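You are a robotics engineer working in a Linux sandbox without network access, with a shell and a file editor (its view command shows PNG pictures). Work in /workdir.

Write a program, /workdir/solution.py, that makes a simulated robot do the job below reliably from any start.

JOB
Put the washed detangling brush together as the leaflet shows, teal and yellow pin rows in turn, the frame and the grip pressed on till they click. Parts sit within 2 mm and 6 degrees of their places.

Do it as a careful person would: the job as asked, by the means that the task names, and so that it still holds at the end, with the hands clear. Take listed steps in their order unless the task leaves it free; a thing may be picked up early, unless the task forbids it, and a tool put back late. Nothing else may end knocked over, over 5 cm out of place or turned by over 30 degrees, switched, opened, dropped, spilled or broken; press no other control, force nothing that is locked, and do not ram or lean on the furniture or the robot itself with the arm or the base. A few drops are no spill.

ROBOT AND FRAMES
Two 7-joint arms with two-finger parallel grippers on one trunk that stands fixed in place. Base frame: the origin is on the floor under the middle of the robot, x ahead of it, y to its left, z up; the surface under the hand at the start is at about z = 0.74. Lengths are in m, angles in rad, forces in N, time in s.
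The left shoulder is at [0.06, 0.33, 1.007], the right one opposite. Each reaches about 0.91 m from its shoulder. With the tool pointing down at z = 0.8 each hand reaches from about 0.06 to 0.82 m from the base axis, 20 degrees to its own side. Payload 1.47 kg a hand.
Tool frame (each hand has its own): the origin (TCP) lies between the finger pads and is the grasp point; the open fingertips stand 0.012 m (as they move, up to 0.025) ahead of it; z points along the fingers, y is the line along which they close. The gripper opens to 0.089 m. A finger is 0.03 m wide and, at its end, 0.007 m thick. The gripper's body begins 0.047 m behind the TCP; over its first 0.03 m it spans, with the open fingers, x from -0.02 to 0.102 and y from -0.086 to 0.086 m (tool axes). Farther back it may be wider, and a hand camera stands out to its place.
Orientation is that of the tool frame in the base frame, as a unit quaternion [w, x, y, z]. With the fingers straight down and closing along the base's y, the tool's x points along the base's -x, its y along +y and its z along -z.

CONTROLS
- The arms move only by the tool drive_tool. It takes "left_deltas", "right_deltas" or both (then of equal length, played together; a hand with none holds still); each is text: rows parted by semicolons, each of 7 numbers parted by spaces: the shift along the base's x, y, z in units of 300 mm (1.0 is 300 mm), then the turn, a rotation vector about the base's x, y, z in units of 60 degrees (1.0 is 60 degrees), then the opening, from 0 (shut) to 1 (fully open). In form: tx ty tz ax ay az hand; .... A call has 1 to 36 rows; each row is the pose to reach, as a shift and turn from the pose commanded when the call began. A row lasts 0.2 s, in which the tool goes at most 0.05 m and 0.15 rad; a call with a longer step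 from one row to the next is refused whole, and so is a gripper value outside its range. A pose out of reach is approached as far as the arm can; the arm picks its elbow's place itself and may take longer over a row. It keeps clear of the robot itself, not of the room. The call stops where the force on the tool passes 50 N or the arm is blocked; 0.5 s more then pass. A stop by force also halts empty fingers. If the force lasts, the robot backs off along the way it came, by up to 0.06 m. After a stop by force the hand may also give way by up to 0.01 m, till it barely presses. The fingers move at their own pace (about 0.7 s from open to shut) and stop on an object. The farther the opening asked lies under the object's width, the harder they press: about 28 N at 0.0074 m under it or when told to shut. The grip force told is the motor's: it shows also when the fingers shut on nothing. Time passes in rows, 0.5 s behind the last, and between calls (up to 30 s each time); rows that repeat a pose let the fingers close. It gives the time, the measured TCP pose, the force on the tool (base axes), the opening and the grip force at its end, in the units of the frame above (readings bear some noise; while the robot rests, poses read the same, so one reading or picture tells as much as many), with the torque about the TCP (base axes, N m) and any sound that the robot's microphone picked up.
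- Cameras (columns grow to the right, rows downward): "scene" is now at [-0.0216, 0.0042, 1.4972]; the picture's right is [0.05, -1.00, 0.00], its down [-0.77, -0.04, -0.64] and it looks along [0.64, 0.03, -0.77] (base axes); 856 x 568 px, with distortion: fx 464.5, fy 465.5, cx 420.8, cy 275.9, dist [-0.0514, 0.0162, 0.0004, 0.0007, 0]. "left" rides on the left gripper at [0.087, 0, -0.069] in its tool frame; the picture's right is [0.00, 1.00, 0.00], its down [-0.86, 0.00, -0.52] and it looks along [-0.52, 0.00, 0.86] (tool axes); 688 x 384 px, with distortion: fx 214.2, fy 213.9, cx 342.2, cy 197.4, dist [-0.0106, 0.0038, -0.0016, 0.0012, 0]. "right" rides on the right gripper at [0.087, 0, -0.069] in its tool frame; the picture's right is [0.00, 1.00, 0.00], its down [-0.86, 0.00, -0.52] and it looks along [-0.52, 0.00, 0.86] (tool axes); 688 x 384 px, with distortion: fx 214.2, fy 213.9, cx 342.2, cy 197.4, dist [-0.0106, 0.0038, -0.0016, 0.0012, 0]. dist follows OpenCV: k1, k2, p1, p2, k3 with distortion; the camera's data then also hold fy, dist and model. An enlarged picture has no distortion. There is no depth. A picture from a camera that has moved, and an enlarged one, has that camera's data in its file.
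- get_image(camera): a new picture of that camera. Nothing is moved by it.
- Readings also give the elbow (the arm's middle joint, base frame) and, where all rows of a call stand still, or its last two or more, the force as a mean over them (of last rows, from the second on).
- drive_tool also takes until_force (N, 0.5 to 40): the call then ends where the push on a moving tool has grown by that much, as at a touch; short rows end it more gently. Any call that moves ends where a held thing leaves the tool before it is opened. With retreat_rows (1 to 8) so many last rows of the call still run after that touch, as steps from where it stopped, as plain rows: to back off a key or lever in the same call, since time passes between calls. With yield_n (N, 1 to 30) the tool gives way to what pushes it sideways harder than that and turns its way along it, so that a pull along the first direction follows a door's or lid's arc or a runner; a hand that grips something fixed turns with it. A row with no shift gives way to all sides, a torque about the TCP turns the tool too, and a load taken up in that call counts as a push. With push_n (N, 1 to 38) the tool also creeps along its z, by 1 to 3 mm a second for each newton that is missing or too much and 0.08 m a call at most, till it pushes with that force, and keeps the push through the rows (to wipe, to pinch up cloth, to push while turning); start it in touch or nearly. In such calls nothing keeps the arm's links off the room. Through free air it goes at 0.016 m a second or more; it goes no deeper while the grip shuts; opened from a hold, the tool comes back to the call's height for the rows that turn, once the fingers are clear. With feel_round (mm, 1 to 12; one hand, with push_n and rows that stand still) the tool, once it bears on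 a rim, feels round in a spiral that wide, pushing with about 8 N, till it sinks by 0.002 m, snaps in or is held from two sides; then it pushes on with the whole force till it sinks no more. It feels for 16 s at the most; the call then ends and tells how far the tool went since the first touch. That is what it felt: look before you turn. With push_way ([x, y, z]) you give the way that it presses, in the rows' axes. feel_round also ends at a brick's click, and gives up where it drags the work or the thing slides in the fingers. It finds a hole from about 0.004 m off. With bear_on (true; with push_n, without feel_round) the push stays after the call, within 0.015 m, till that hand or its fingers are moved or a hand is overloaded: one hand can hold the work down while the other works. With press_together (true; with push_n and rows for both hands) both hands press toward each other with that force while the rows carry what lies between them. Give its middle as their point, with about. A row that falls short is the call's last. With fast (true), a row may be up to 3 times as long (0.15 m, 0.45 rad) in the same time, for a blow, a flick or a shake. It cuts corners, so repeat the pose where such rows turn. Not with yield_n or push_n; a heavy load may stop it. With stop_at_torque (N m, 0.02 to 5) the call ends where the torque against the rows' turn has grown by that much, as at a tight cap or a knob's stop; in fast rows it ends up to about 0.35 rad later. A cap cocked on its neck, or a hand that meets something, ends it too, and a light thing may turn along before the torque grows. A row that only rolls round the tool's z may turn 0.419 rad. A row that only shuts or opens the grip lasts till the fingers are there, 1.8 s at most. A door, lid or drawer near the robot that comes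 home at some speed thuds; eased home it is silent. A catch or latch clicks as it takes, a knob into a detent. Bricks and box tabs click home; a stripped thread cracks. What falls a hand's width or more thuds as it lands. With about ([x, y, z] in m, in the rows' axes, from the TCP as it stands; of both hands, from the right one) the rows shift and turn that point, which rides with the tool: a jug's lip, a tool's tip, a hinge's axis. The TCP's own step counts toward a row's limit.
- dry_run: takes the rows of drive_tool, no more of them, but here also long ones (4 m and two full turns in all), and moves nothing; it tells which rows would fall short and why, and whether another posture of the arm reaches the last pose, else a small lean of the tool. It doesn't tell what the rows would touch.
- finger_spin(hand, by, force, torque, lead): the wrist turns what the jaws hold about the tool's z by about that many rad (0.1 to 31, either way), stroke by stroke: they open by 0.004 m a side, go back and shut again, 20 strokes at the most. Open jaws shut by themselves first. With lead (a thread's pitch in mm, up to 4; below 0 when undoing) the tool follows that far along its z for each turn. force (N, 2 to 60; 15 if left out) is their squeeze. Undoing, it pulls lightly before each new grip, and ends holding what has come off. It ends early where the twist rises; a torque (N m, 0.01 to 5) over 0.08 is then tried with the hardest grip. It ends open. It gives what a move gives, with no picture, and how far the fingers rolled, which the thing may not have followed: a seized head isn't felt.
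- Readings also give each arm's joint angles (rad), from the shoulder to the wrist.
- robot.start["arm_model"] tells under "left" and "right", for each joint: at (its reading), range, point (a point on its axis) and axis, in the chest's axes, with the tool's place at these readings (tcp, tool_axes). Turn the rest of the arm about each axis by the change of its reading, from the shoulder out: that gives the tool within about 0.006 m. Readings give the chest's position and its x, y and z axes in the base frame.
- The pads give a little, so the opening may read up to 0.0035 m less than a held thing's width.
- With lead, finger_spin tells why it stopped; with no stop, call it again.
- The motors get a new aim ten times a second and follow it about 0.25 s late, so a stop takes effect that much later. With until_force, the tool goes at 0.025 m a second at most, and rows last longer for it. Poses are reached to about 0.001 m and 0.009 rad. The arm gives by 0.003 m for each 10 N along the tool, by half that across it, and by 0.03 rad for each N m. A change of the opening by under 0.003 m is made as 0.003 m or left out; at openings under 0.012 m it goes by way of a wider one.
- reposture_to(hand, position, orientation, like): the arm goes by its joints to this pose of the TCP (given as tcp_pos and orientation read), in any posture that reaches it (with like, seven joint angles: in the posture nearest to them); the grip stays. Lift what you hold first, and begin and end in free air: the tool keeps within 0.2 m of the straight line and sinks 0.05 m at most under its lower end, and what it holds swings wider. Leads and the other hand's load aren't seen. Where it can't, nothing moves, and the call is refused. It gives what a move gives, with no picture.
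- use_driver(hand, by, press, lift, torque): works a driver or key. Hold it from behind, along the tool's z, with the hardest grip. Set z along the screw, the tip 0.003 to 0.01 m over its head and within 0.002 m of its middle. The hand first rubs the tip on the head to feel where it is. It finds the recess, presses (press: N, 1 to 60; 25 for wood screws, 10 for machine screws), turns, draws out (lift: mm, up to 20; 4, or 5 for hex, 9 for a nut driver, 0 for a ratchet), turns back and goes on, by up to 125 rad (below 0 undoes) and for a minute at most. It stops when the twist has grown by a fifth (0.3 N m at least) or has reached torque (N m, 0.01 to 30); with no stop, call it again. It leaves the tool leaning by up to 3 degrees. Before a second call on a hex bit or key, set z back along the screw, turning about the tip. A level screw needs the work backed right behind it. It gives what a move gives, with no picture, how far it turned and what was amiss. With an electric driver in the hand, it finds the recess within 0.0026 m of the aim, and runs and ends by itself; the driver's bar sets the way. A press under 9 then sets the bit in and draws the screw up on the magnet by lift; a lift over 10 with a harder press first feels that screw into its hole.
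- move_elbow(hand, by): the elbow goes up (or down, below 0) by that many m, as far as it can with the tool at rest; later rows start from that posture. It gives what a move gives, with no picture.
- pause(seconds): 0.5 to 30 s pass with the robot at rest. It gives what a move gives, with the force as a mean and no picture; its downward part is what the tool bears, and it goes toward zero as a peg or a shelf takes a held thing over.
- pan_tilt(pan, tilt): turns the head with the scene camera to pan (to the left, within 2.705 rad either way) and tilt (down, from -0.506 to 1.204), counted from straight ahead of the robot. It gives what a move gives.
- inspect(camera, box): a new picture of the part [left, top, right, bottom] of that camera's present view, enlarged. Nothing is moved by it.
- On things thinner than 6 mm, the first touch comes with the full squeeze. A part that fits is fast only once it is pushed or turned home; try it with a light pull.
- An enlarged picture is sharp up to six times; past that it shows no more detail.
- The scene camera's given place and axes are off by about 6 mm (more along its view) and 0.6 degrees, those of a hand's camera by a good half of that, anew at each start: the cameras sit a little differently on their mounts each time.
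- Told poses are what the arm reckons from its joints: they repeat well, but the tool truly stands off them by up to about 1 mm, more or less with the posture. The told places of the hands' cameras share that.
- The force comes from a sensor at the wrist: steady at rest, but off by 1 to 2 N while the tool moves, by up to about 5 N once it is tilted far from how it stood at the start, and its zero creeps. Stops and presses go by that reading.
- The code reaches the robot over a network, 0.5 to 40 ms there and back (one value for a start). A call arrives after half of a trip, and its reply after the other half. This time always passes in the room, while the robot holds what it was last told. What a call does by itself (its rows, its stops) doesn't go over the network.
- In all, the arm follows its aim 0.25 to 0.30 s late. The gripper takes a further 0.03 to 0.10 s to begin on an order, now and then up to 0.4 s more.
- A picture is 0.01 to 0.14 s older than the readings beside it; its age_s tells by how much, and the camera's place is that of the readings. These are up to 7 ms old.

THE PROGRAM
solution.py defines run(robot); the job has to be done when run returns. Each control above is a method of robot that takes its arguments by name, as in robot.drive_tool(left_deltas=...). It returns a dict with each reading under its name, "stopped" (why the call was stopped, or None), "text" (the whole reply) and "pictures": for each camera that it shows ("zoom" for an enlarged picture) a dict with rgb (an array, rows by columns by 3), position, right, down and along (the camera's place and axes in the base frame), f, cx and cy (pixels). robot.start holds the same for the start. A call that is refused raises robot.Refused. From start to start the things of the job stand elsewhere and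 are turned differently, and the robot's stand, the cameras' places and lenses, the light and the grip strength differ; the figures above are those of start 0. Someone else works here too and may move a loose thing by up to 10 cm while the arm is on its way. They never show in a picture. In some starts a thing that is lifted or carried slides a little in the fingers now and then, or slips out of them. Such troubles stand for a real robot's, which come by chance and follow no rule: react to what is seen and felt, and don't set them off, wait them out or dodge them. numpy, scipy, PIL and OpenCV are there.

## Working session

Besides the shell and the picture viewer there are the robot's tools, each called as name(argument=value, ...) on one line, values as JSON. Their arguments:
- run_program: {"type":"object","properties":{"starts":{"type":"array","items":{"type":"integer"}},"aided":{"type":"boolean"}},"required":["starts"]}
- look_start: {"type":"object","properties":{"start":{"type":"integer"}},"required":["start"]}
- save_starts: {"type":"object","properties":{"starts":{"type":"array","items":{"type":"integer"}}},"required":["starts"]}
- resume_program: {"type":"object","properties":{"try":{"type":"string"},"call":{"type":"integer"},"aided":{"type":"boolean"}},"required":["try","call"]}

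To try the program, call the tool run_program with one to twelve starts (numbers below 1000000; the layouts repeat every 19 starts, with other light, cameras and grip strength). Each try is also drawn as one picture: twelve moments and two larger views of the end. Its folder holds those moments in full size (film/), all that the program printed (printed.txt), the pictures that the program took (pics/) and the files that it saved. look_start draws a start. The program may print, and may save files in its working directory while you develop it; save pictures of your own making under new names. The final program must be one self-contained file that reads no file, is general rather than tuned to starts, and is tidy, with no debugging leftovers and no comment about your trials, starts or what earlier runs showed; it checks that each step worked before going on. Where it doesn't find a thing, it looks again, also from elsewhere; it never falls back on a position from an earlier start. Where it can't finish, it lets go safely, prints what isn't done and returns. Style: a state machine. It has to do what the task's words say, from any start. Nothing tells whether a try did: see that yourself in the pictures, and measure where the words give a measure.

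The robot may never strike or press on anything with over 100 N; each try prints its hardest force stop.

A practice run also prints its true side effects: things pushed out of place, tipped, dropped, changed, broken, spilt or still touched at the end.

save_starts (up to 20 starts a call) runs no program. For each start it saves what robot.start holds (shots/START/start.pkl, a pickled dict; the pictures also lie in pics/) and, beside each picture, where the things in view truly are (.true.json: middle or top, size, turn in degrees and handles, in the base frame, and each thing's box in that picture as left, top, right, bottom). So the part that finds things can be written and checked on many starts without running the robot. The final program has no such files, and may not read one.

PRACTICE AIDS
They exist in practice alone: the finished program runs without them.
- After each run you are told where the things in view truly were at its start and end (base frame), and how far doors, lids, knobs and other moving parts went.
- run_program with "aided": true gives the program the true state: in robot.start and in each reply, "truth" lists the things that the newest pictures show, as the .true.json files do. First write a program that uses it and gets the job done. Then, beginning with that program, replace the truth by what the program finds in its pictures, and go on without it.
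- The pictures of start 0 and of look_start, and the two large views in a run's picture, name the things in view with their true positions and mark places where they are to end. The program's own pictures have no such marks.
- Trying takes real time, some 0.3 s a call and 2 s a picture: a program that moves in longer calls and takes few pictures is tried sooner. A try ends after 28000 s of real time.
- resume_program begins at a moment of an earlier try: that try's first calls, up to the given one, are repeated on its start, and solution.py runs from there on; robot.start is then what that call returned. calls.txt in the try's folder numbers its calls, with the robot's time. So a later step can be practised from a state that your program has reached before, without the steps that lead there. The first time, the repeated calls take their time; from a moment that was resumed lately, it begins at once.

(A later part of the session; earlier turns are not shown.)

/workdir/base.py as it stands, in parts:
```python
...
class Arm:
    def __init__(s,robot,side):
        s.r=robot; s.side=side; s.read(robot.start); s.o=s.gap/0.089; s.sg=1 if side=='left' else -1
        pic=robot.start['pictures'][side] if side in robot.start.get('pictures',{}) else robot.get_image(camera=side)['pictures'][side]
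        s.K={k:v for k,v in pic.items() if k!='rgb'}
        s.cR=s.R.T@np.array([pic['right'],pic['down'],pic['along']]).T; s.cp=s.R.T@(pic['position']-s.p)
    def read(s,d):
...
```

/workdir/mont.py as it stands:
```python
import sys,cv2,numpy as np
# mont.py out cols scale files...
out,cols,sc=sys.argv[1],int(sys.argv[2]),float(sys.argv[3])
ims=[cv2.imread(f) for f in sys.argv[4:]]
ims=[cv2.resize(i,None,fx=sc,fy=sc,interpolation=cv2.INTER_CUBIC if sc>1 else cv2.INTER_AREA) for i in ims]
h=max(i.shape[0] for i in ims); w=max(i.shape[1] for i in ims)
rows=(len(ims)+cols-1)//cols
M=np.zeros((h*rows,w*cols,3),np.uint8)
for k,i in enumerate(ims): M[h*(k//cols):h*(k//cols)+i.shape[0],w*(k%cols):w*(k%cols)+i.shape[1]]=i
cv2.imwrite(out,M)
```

View /workdir/pics/a.png

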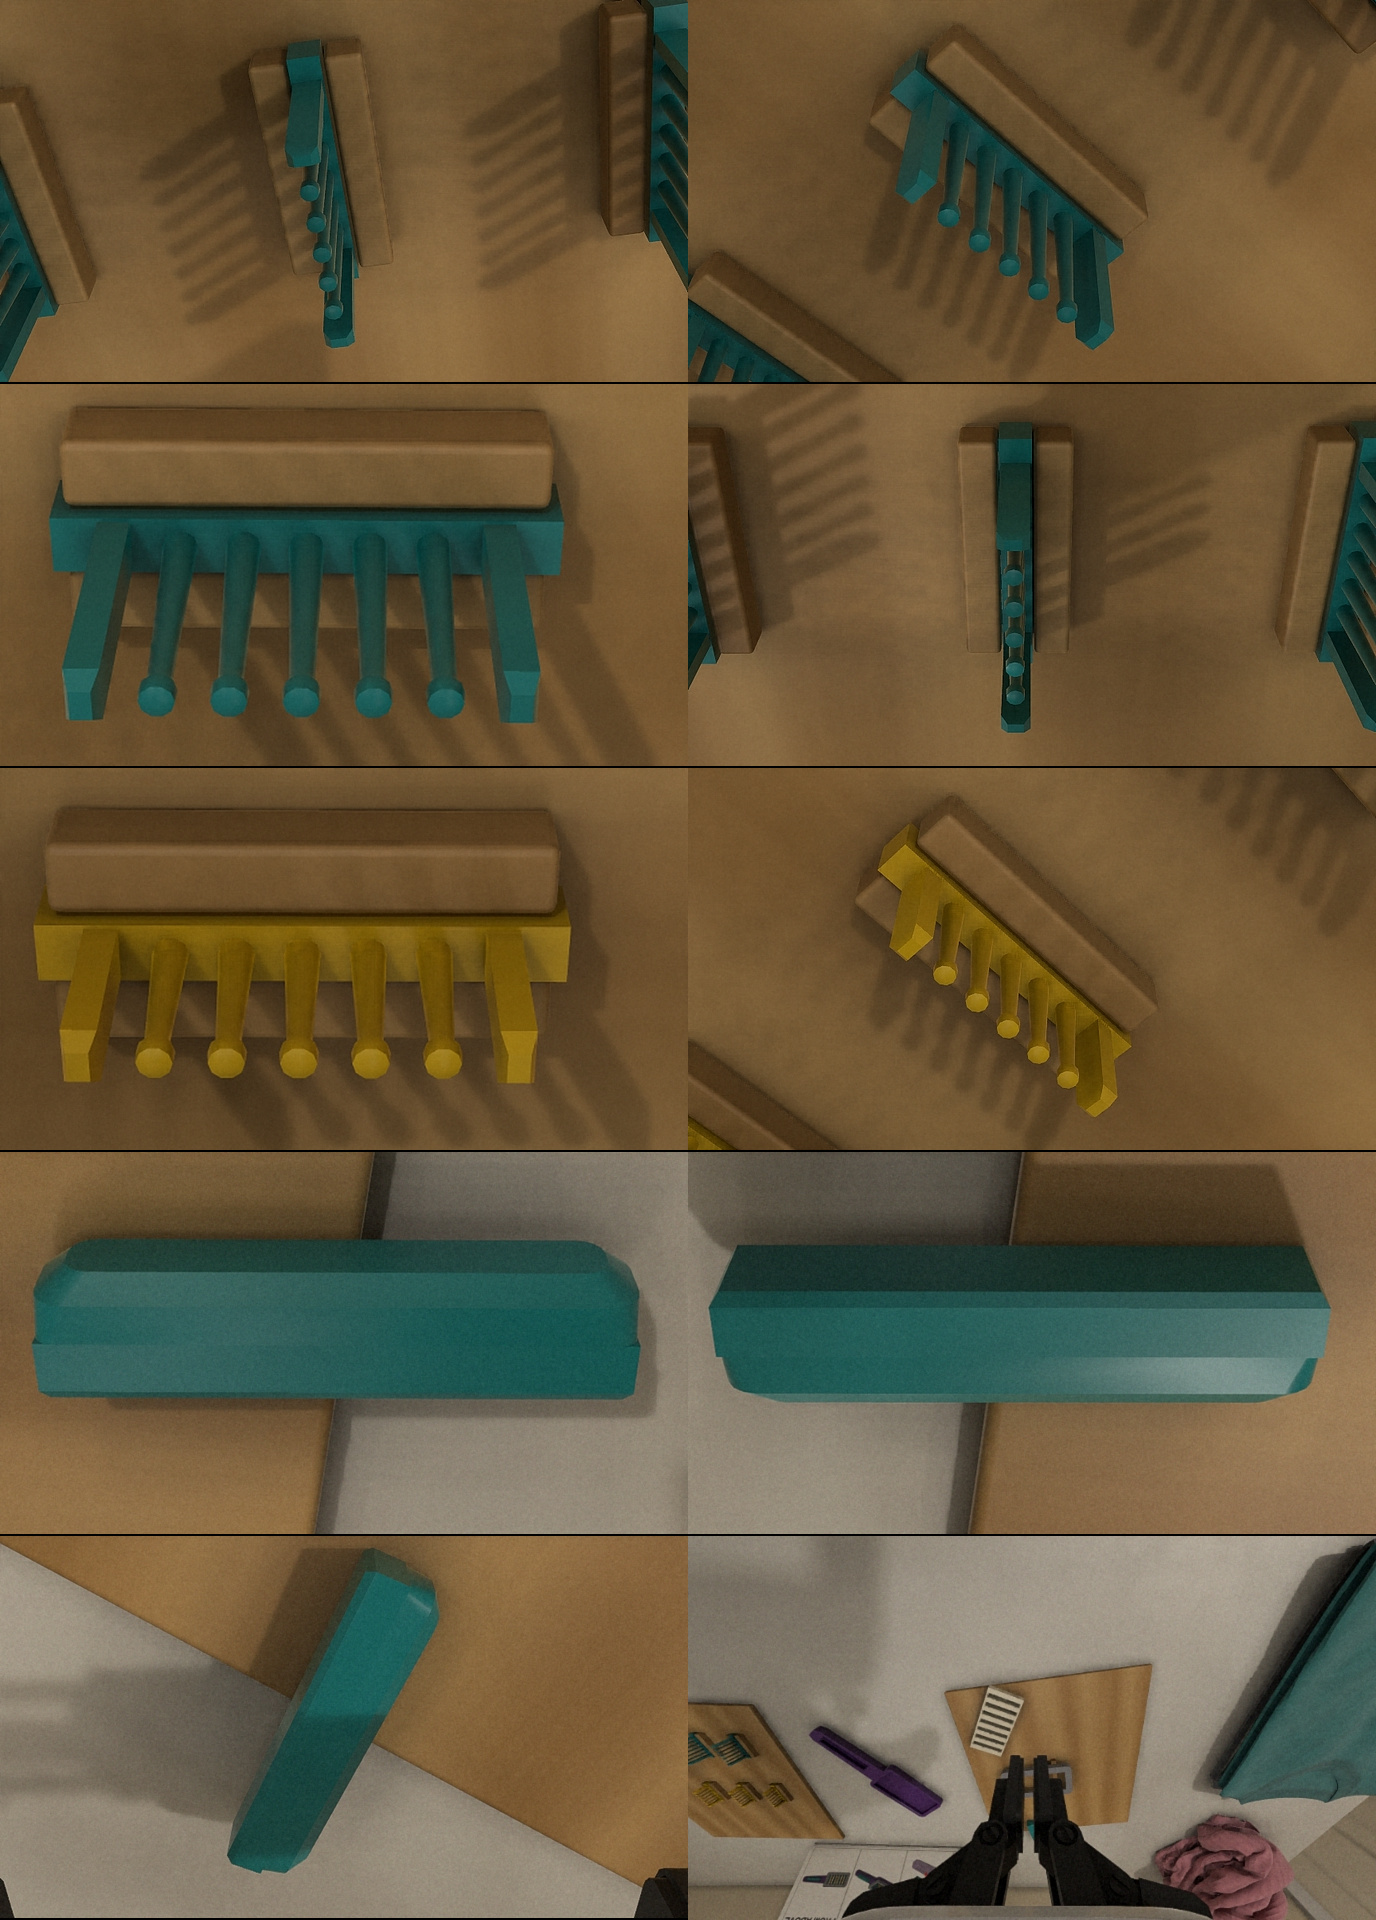

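View /workdir/pics/b.png

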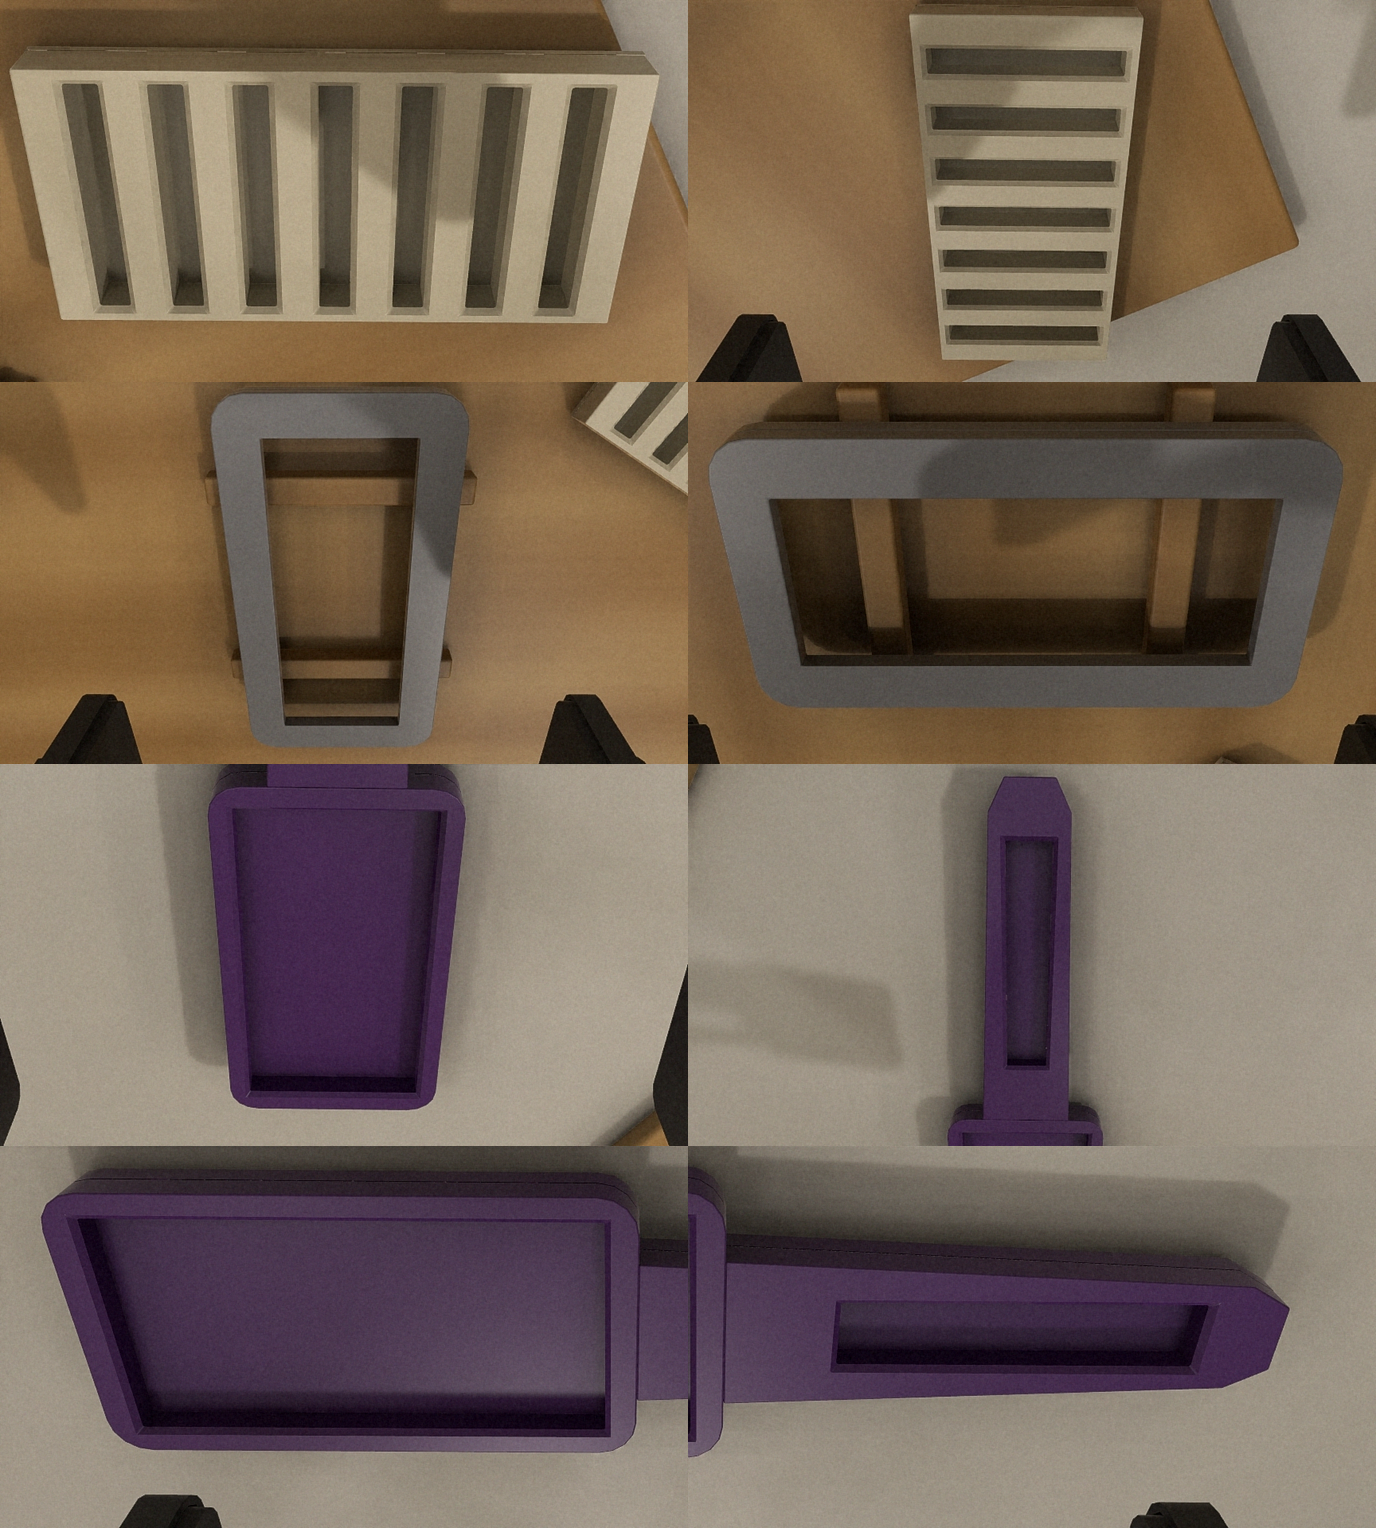

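View /workdir/pics/c.png

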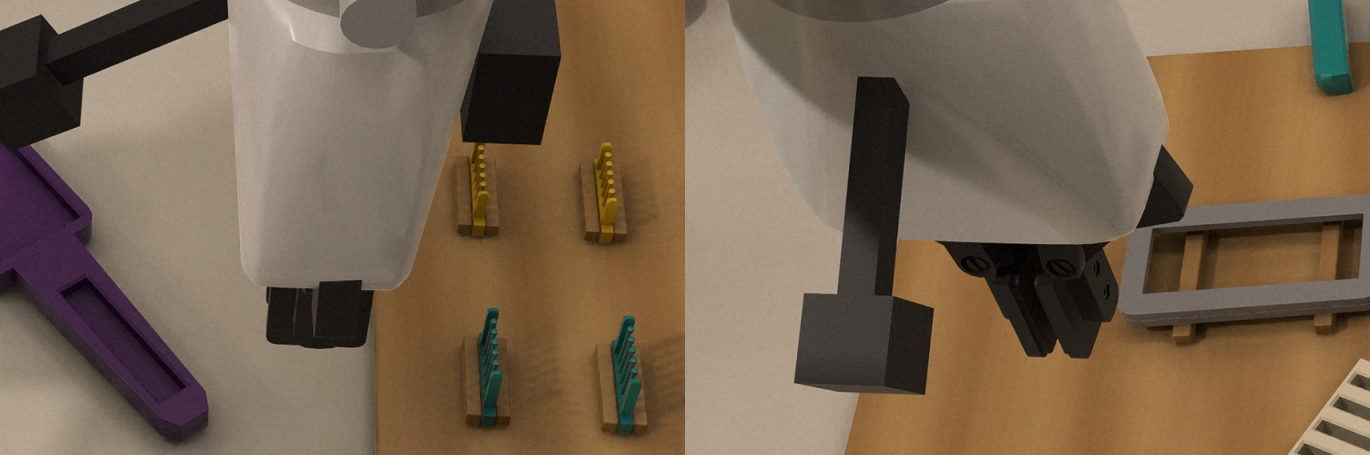

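```bash
mkdir -p /workdir/src; cd /workdir
cat > vis0.py <<'E'
import numpy as np, cv2, pickle
from scipy.spatial.transform import Rotation as Rot
MM=1e-3
UP=np.array([0,0,1.])
def unit(v): return v/np.maximum(np.linalg.norm(v,axis=-1,keepdims=True),1e-12)
def pose(p=(0,0,0),R=None):
    T=np.eye(4); T[:3,3]=p
    if R is not None: T[:3,:3]=R
    return T
def rot(v): return cv2.Rodrigues(np.array(v,float))[0]
def Rz(a): return rot([0,0,a])
def nudge(T,x): return T@pose(x[:3],rot(x[3:6]))
def apply(T,P): return P@T[:3,:3].T+T[:3,3]
def ring(lx,ly,z,r=0.,n=1,at=(0,0)):
    if not r: xy=np.array([[1,1],[-1,1],[-1,-1],[1,-1]])*[lx/2,ly/2]
    else:
        xy=np.array([[sx*(lx/2-r)+r*np.cos(a),sy*(ly/2-r)+r*np.sin(a)] for k,(sx,sy) in enumerate([(1,1),(-1,1),(-1,-1),(1,-1)]) for a in np.pi/2*(k+np.arange(n+1)/n)])
    return np.c_[xy+at,np.full(len(xy),z)]
def disc(d,z,at,n=8):
    a=np.arange(n)*2*np.pi/n
    return np.c_[at[0]+d/2*np.cos(a),at[1]+d/2*np.sin(a),np.full(n,z)]
class Shape:
    def __init__(s): s.edges=[]; s.tris=[]
    def loft(s,rings,first=None,last=None,cap_first=False,cap_last=False):
        rings=[np.array(r,float)*MM for r in rings]; nx=lambda r:np.roll(r,-1,0)
        N=[unit(np.cross(nx(a)-b,nx(b)-a)) for a,b in zip(rings,rings[1:])]
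        for a,b,n in zip(rings,rings[1:],N):
            s.tris+=list(np.stack([a,nx(a),nx(b)],1))+list(np.stack([a,nx(b),b],1))
            s.edges+=list(np.stack([a,b,np.roll(n,1,0),n],1))
        k=len(rings[0]); ends=[None if e is None else np.tile(e,(k,1)) for e in (first,last)]
        for r,na,nb in zip(rings,[ends[0]]+N,N+[ends[1]]):
            if na is not None and nb is not None: s.edges+=list(np.stack([r,nx(r),na,nb],1))
        if cap_first: s.cap(rings[0][::-1]/MM)
        if cap_last: s.cap(rings[-1]/MM)
    def cap(s,r): s.tris+=[np.array([r[0],r[i],r[i+1]])*MM for i in range(1,len(r)-1)]
    def done(s,step=1.5,counts=None):
        E=np.array(s.edges); s.tris=np.array(s.tris); L=np.linalg.norm(E[:,1]-E[:,0],axis=1)
        s.counts=np.floor(L/(step*MM)+0.2).astype(int) if counts is None else counts
        i=np.repeat(np.arange(len(E)),s.counts); t=np.concatenate([(np.arange(c)+0.5)/c for c in s.counts if c])
        s.P=E[i,0]+(E[i,1]-E[i,0])*t[:,None]; s.D=unit(E[i,1]-E[i,0]); s.A=E[i,2]; s.B=E[i,3]
        s.crease=(s.A*s.B).sum(1)<0.85
        return s
class View:
    def __init__(s,pic):
        s.rgb=pic['rgb']; s.f=pic['f']; s.c=np.array([pic['cx'],pic['cy']])
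        u,_,v=np.linalg.svd(np.array([pic['right'],pic['down'],pic['along']]).T)
        s.told=pose(pic['position'],u@v); s.img=cv2.GaussianBlur(s.rgb.astype(np.float32),(0,0),0.8)
    def pix(s,Pc): return Pc[...,:2]/np.maximum(Pc[...,2:],1e-3)*s.f+s.c
def hidden(Pc,tris):
    a,b,c=tris[:,0],tris[:,1],tris[:,2]; n=np.cross(b-a,c-a); d=(n*a).sum(1); k=d<0
    a,b,c,n,d=a[k],b[k],c[k],n[k],d[k]
    ins=(Pc@np.cross(a,b).T<=0)&(Pc@np.cross(b,c).T<=0)&(Pc@np.cross(c,a).T<=0)
    return (ins&(Pc@n.T*(1-0.0004/np.linalg.norm(Pc,axis=1))[:,None]<d)).any(1)
def visible(v,sh,T):
    Pc=apply(T,sh.P); ray=unit(Pc); fa=((sh.A@T[:3,:3].T)*ray).sum(1)<-0.02; fb=((sh.B@T[:3,:3].T)*ray).sum(1)<-0.02
    u=v.pix(Pc); h,w=v.rgb.shape[:2]
    i=np.flatnonzero(((fa!=fb)|(fa&fb&sh.crease))&(u>4).all(1)&(u<[w-5,h-5]).all(1))
    return i[~hidden(Pc[i],apply(T,sh.tris))]
def peaks(v,u,n,W,half=2):
    t=np.arange(-W-1,W+2.); s=np.arange(-half,half+1.); tan=n@[[0,1],[-1,0]]
    g=(u[:,None,None]+t[None,:,None,None]*n[:,None,None]+s[None,None,:,None]*tan[:,None,None]).astype(np.float32).reshape(len(u),-1,2)
    I=cv2.remap(v.img,g[...,0],g[...,1],cv2.INTER_LINEAR,borderMode=cv2.BORDER_REPLICATE).reshape(len(u),len(t),len(s),3).mean(2)
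    G=np.linalg.norm(I[:,2:]-I[:,:-2],axis=2)
    l,m,r=G[:,:-2],G[:,1:-1],G[:,2:]; top=(m>l)&(m>=r)
    off=t[2:-2]+np.where(top,0.5*(l-r)/np.minimum(l-2*m+r,-1e-6),0)
    floor=2.0*np.median(G)+0.5
    st=np.where(top,np.maximum(m-floor,0),0); st=st/(st+floor)
    return off,st
def fit(items,x0,prior,sched,verbose=False):
    """items(x)-> list of (view,shape,T_cam_obj)"""
    x=np.array(x0,float); prior=np.array(prior,float)
    for sig_mm in sched:
        it=items(x); idx=[visible(*a) for a in it]
        U=lambda it:np.concatenate([v.pix(apply(T,sh.P[i])) for (v,sh,T),i in zip(it,idx)])
        u=U(it); N=[];O=[];S=[];SG=[];k=0
        W=max(int(3*sig_mm*MM*v.f/T[2,3])+4 for v,sh,T in it)
        for (v,sh,T),i in zip(it,idx):
            uu=u[k:k+len(i)]; k+=len(i)
            n=unit(v.pix(apply(T,sh.P[i]+sh.D[i]*1e-4))-uu)@[[0,1],[-1,0]]
            o,s=peaks(v,uu,n,W); N.append(n);O.append(o);S.append(s);SG.append(np.full(len(i),max(0.6,sig_mm*MM*v.f/T[2,3])))
        N,O,S,SG=map(np.concatenate,(N,O,S,SG))
        J=np.stack([((U(items(x+np.eye(len(x))[j]*prior[j]*1e-2))-u)*N).sum(1)*1e2 for j in range(len(x))],1)
        d=np.zeros(len(x)); z=(x-x0)/prior
        for _ in range(12):
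            r=O-(J@d)[:,None]; w=S*np.exp(-0.5*(r/SG[:,None])**2); sw=w.sum(1); tgt=(w*O).sum(1)/np.maximum(sw,1e-9); ww=sw/(sw+0.15)/SG**2*0.2
            H=J.T@(J*ww[:,None])+np.eye(len(x)); d=np.linalg.solve(H,J.T@(ww*tgt)-z)
        x=x+d*prior
        if verbose: print(sig_mm,'n',len(u),'support %.2f'%np.mean(sw>0.1),'rms %.2f'%np.sqrt(np.average((tgt-J@d)**2,weights=ww)))
    return x,np.sqrt(np.diag(np.linalg.inv(H)))*prior
def draw(v,sh,T,sc=2,gain=1.6):
    im=cv2.resize(np.clip(v.rgb[...,::-1]*gain,0,255).astype(np.uint8),None,fx=sc,fy=sc,interpolation=cv2.INTER_CUBIC)
    for u in v.pix(apply(T,sh.P[visible(v,sh,T)])): cv2.circle(im,tuple(int(a) for a in ((u+0.5)*sc-0.5)*16),16,(0,0,255),-1,cv2.LINE_AA,4)
    return im
def load(f): return View(pickle.load(open(f,'rb'))[0])
E
cat > geo1.py <<'E'
from vis0 import *
np.set_printoptions(precision=2,suppress=True,linewidth=200)
R='runs/003_start0/'
def pad(g,counts=None):
    L,Wd,pitch,sw,sl,ch,cd=g; s=Shape()
    s.loft([ring(L,Wd,0),ring(L,Wd,11)],first=-UP,last=UP,cap_last=True)
    for k in range(7):
        at=((k-3)*pitch,0); s.loft([ring(sw+2*ch,sl+2*ch,11,at=at),ring(sw,sl,11-cd,at=at),ring(sw,sl,11-cd-0.5,at=at)],first=UP)
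    s.tris=s.tris[:8]
    return s.done(counts=counts)
V=[load(R+f'pad{i}.pkl') for i in range(4)]
T0=pose([0.479,0.253,0.748],Rz(np.radians(159)))
g0=np.array([98,48,13,5.8,42.8,1,1]); sh=pad(g0)
# per view free pose, with grid init
cams=[]
for v in V:
    C=np.linalg.inv(v.told)@T0
    best=None
    x,sd=fit(lambda x:[(v,sh,nudge(C,x))],np.zeros(6),[5e-3]*3+[0.02]*3,[3,2,1.5,1,0.6,0.3,0.2]); print(x*1e3,sd*1e3)
    cams.append(nudge(C,x))
cv2.imwrite('pics/a.png',np.vstack([draw(V[i],sh,cams[i]) for i in (0,1)]))
E
python3 geo1.py
```

```text
[-1.59  3.    0.7   4.53  0.7  -8.24] [0.02 0.06 0.07 2.26 1.96 1.04]
[-3.63 -0.68  0.91 -3.48  5.09 -9.12] [0.07 0.04 0.11 3.04 1.79 1.05]
[ 0.3  -2.8   0.72 -9.8  -1.26 -8.  ] [0.02 0.06 0.07 2.23 1.98 1.06]
[ 2.09  0.83  0.61 -3.44 -6.21 -9.11] [0.06 0.04 0.1  3.03 1.67 1.  ]
```

View /workdir/pics/a.png

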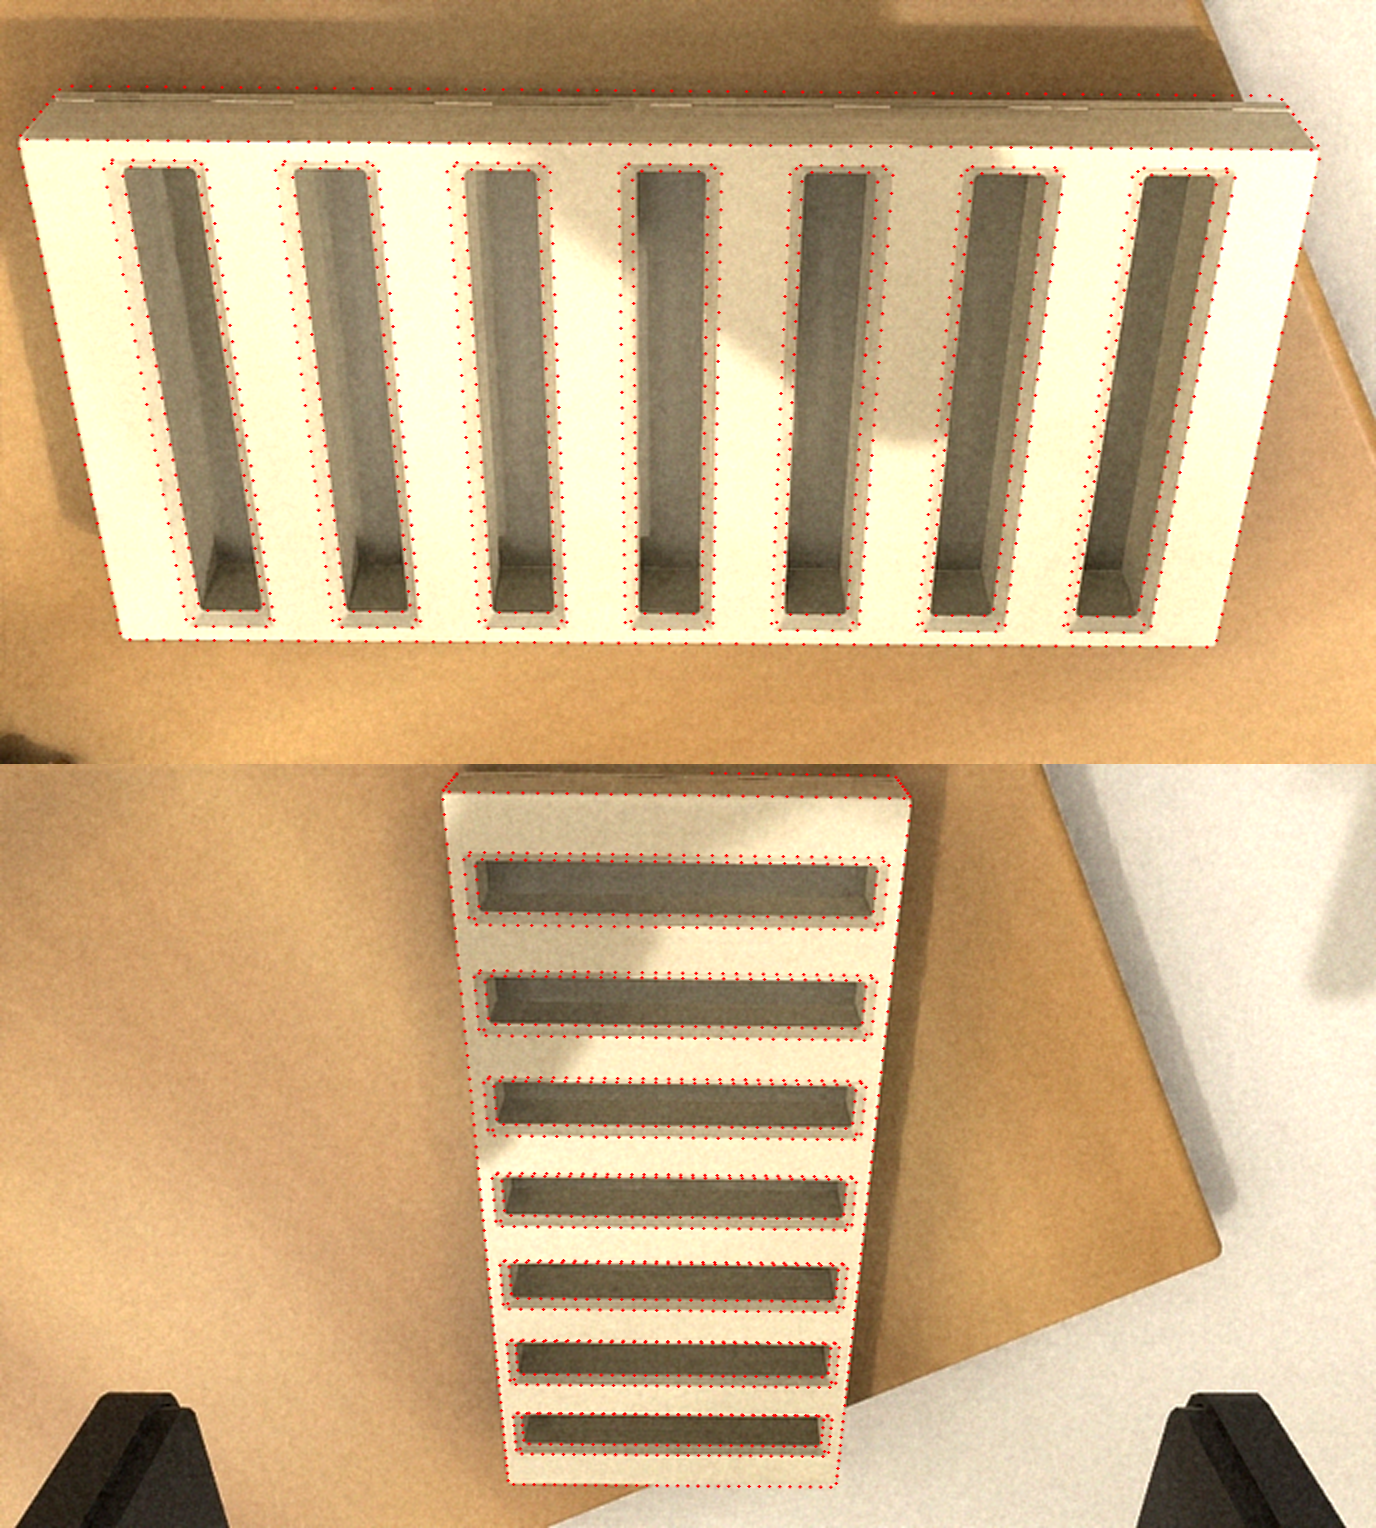

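```bash
cd /workdir; cat > geo2.py <<'E'
from vis0 import *
import sys
np.set_printoptions(precision=2,suppress=True,linewidth=200)
R='runs/003_start0/'
def pad(g,counts=None):
    L,Wd,pitch,sw,sl,ch,cd,bc,depth=g; s=Shape()
    s.loft([ring(L-2*bc,Wd-2*bc,0),ring(L,Wd,bc),ring(L,Wd,11)],first=-UP,last=UP)
    for k in range(7):
        at=((k-3)*pitch,0); s.loft([ring(sw+2*ch,sl+2*ch,11,at=at),ring(sw,sl,11-cd,at=at),ring(sw,sl,11-depth,at=at)],first=UP,last=UP)
    for k in range(8): s.cap(ring(5,Wd,11,at=((k-3.5)*pitch,0)))
    for k in (-1,1): s.cap(ring(L,1.6,11,at=(0,k*23.2)))
    return s.done(counts=counts)
def frame(g,counts=None):
    L,Wd,r,wl,ww,lip=g; s=Shape()
    s.loft([ring(L,Wd,0,r,4),ring(L,Wd,9,r,4)],first=-UP,last=UP)
    s.loft([ring(wl,ww,9),ring(wl,ww,9-lip)],first=UP,last=-UP)
    for k in (-1,1): s.cap(ring(wl,(Wd-ww)/2,9,at=(0,k*(Wd+ww)/4))); s.cap(ring((L-wl)/2,Wd-8,9,at=(k*(L+wl)/4,0)))
    return s.done(counts=counts)
def back(g,counts=None):
    L,Wd,r,pl,pw,ch,fl,hz,w0,x1,w1,x2,w2,gx,gl,gw,gch,gfl=g; s=Shape()
    s.loft([ring(L,Wd,0,r,4),ring(L,Wd,15,r,4)],first=-UP,last=UP)
    s.loft([ring(pl+2*ch,pw+2*ch,15),ring(pl,pw,15-ch),ring(pl,pw,fl)],first=UP,last=UP)
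    for k in (-1,1): s.cap(ring(pl,(Wd-pw)/2-ch,15,at=(0,k*((Wd+pw)/4+ch/2)))); s.cap(ring((L-pl)/2-ch,Wd-8,15,at=(k*((L+pl)/4+ch/2),0)))
    h=np.array([[L/2,-w0/2],[x1,-w1/2],[x2,-w2/2],[x2,w2/2],[x1,w1/2],[L/2,w0/2]])
    s.loft([np.c_[h,np.zeros(6)],np.c_[h,np.full(6,hz)]],first=-UP,last=UP)
    at=(gx,0); s.loft([ring(gl+2*gch,gw+2*gch,hz,at=at),ring(gl,gw,hz-gch,at=at),ring(gl,gw,gfl,at=at)],first=UP,last=UP)
    for k in (-1,1): s.cap(ring(100,3,hz,at=(106,k*(gw/2+gch+1.5))))
    s.cap(ring(10,20,hz,at=(gx-gl/2-gch-5,0))); s.cap(ring(10,20,hz,at=(gx+gl/2+gch+5,0)))
    return s.done(counts=counts)
def row(g,counts=None):
    H,bl,bw,bh,px,pl,pw,tw,th,pitch,d0,d1,bd,ph=g; s=Shape()
    s.loft([ring(bl,bw,0),ring(bl,bw,bh)],first=-UP,last=UP,cap_last=True)
    for k in (-1,1):
        at=(k*px,0); s.loft([ring(pl,pw,bh,at=at),ring(pl,pw,H-th,at=at),ring(pl-0.4,tw,H,at=at)],last=UP,cap_last=True)
    for k in range(-2,3):
        at=(k*pitch,0); s.loft([disc(d0,bh,at,10),disc(d1,ph-2.5,at,10),disc(bd,ph-2.4,at,10),disc(bd,ph,at,10)],last=UP,cap_last=True)
    return s.done(1.0,counts=counts)
def run(mk,g0,gp,files,T0,cam0,camp,show,sched=(3,2,1.5,1,0.6,0.3,0.2,0.2)):
    V=[load(R+f+'.pkl') for f in files]; sh=mk(g0); cache={}
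    def items(x):
        key=tuple(x[12:])
        if key not in cache: cache[key]=mk(x[12:],sh.counts)
        return [(v,cache[key],np.linalg.inv(nudge(v.told,x[:6]))@nudge(T0,x[6:12])) for v in V]
    x0=np.r_[cam0,np.zeros(6),g0]
    x,sd=fit(items,x0,np.r_[camp,[2e-3]*3,[0.005,0.005,0.02],np.full(len(g0),1e-3)],sched)
    x,sd=fit(items,x,np.r_[camp,[2e-3]*3,[0.005,0.005,0.02],gp],[1,0.6,0.4,0.3,0.2,0.2],True)
    print('cam',x[:6]*1e3,sd[:6]*1e3,'\nobj',x[6:12]*1e3,'\ng',x[12:],'\nsd',sd[12:])
    it=items(x); cv2.imwrite(f'pics/fit_{files[0]}.png',np.vstack([draw(*it[i]) for i in show]))
    return x[:6]
if __name__=='__main__':
    cam=run(pad,[98,48,13,5.8,42.8,1,1,1,8],[1e-3,1e-3]+[0.3]*5+[1,1],[f'pad{i}' for i in range(4)],pose([0.479,0.253,0.748],Rz(np.radians(159))),np.zeros(6),[4e-3]*3+[0.006]*3,[0])
    run(frame,[112,60,8,94,38,5],[0.3,0.3,1,1,1,1],[f'frame{i}' for i in range(3)],pose([0.585,0.314,0.755],Rz(np.radians(-82))),cam,[2e-4]*3+[0.001]*3,[1])
    y=np.radians(-141)
    run(back,[112,60,8,99,49,1,8,13,30,153,22,163,14,112,70,17,1,5],[0.3,0.3]+[1]*16,[f'back{i}_{j}' for i in range(4) for j in range(2)],pose(np.array([0.582,0.053,0.74])-Rz(y)@[0.0535,0,0],Rz(y)),cam,[2e-4]*3+[0.001]*3,[2,3])
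    camr=run(row,[31,42,5,8,16,2.5,4.5,2.5,2,5.2,3,2,2.7,30],[0.5,0.01]+[0.5]*12,[f'long{i}' for i in range(5)],pose([0.523,-0.19,0.748],Rz(np.radians(-1))),np.zeros(6),[4e-3]*3+[0.006]*3,[1,2])
    camr=run(row,[24,42,5,8,16,2.5,4.5,2.5,2,5.2,3,2,2.7,23],[0.5,0.01]+[0.5]*12,[f'short{i}' for i in range(5)],pose([0.623,-0.192,0.748],Rz(np.radians(-1))),camr,[1e-3]*3+[0.003]*3,[2])
E
time python3 geo2.py | grep -v "^[01]\.\?[346]\? n"; python3 mont.py pics/a.png 2 0.7 pics/fit_back0_0.png pics/fit_long0.png
```

```text
0.2 n 4430 support 0.78 rms 0.62
0.2 n 4431 support 0.78 rms 0.62
cam [ -0.56   1.96   2.48  -2.81   9.94 -10.44] [0.43 0.92 1.51 1.03 2.94 4.56] 
obj [-0.63  0.08 -0.32 -3.98 -1.2   4.56] 
g [98.   48.   12.92  5.55 42.51 -0.03  1.01  2.91  6.59] 
sd [0.   0.   0.01 0.05 0.06 0.03 0.3  0.12 0.09]
0.2 n 1758 support 0.81 rms 0.61
0.2 n 1757 support 0.81 rms 0.59
cam [ -0.5    1.38   2.13  -3.47   9.38 -10.65] [0.11 0.16 0.19 0.79 0.76 0.97] 
obj [ 0.31 -0.16 -0.44  6.13 -4.32 16.86] 
g [112.17  59.94   8.08  92.45  37.77   3.94] 
sd [0.2  0.12 0.14 0.18 0.08 0.1 ]
0.2 n 5896 support 0.79 rms 0.57
0.2 n 5901 support 0.79 rms 0.56
cam [ -0.07   1.39   2.19  -6.62   6.51 -13.64] [0.1  0.16 0.19 0.45 0.51 0.81] 
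obj [-0.08  0.17  0.51 -0.34  0.75  6.49] 
g [111.9   59.7    8.12 100.97  51.05  -0.     6.34  14.73  31.79 154.49  22.88 162.69  13.91 112.88  72.26  16.55  -0.1    5.9 ] 
sd [0.16 0.09 0.12 0.15 0.08 0.02 0.09 0.07 0.09 0.34 0.11 0.24 0.23 0.16 0.15 0.06 0.03 0.14]
0.2 n 4094 support 0.64 rms 1.31
0.2 n 4088 support 0.64 rms 1.31
cam [  2.35  -7.18   8.04 -20.53   5.33   0.83] [0.45 0.97 1.38 3.86 3.13 4.81] 
obj [-0.02 -1.33 -7.35 -5.64 -2.85 -2.9 ] 
g [32.36 42.    6.28  9.23 15.66  2.59  4.59  2.64  1.84  5.16  2.92  2.05  2.63 31.76] 
sd [0.23 0.01 0.07 0.15 0.06 0.05 0.07 0.19 0.31 0.02 0.07 0.06 0.05 0.22]
0.2 n 3151 support 0.66 rms 1.38
0.2 n 3185 support 0.66 rms 1.38
cam [  2.85  -6.2    5.64 -18.73   1.26   3.2 ] [0.28 0.55 0.79 2.54 1.99 2.59] 
obj [ 0.1  -1.07 -3.88  1.98 -1.97 -4.07] 
g [23.79 42.    5.04  8.11 15.79  2.66  4.52  2.35  1.68  5.2   2.81  2.01  2.63 23.03] 
sd [0.26 0.01 0.06 0.24 0.05 0.06 0.08 0.19 0.29 0.02 0.08 0.07 0.05 0.25]
real	0m10.840s
user	0m17.613s
sys	0m0.288s
```

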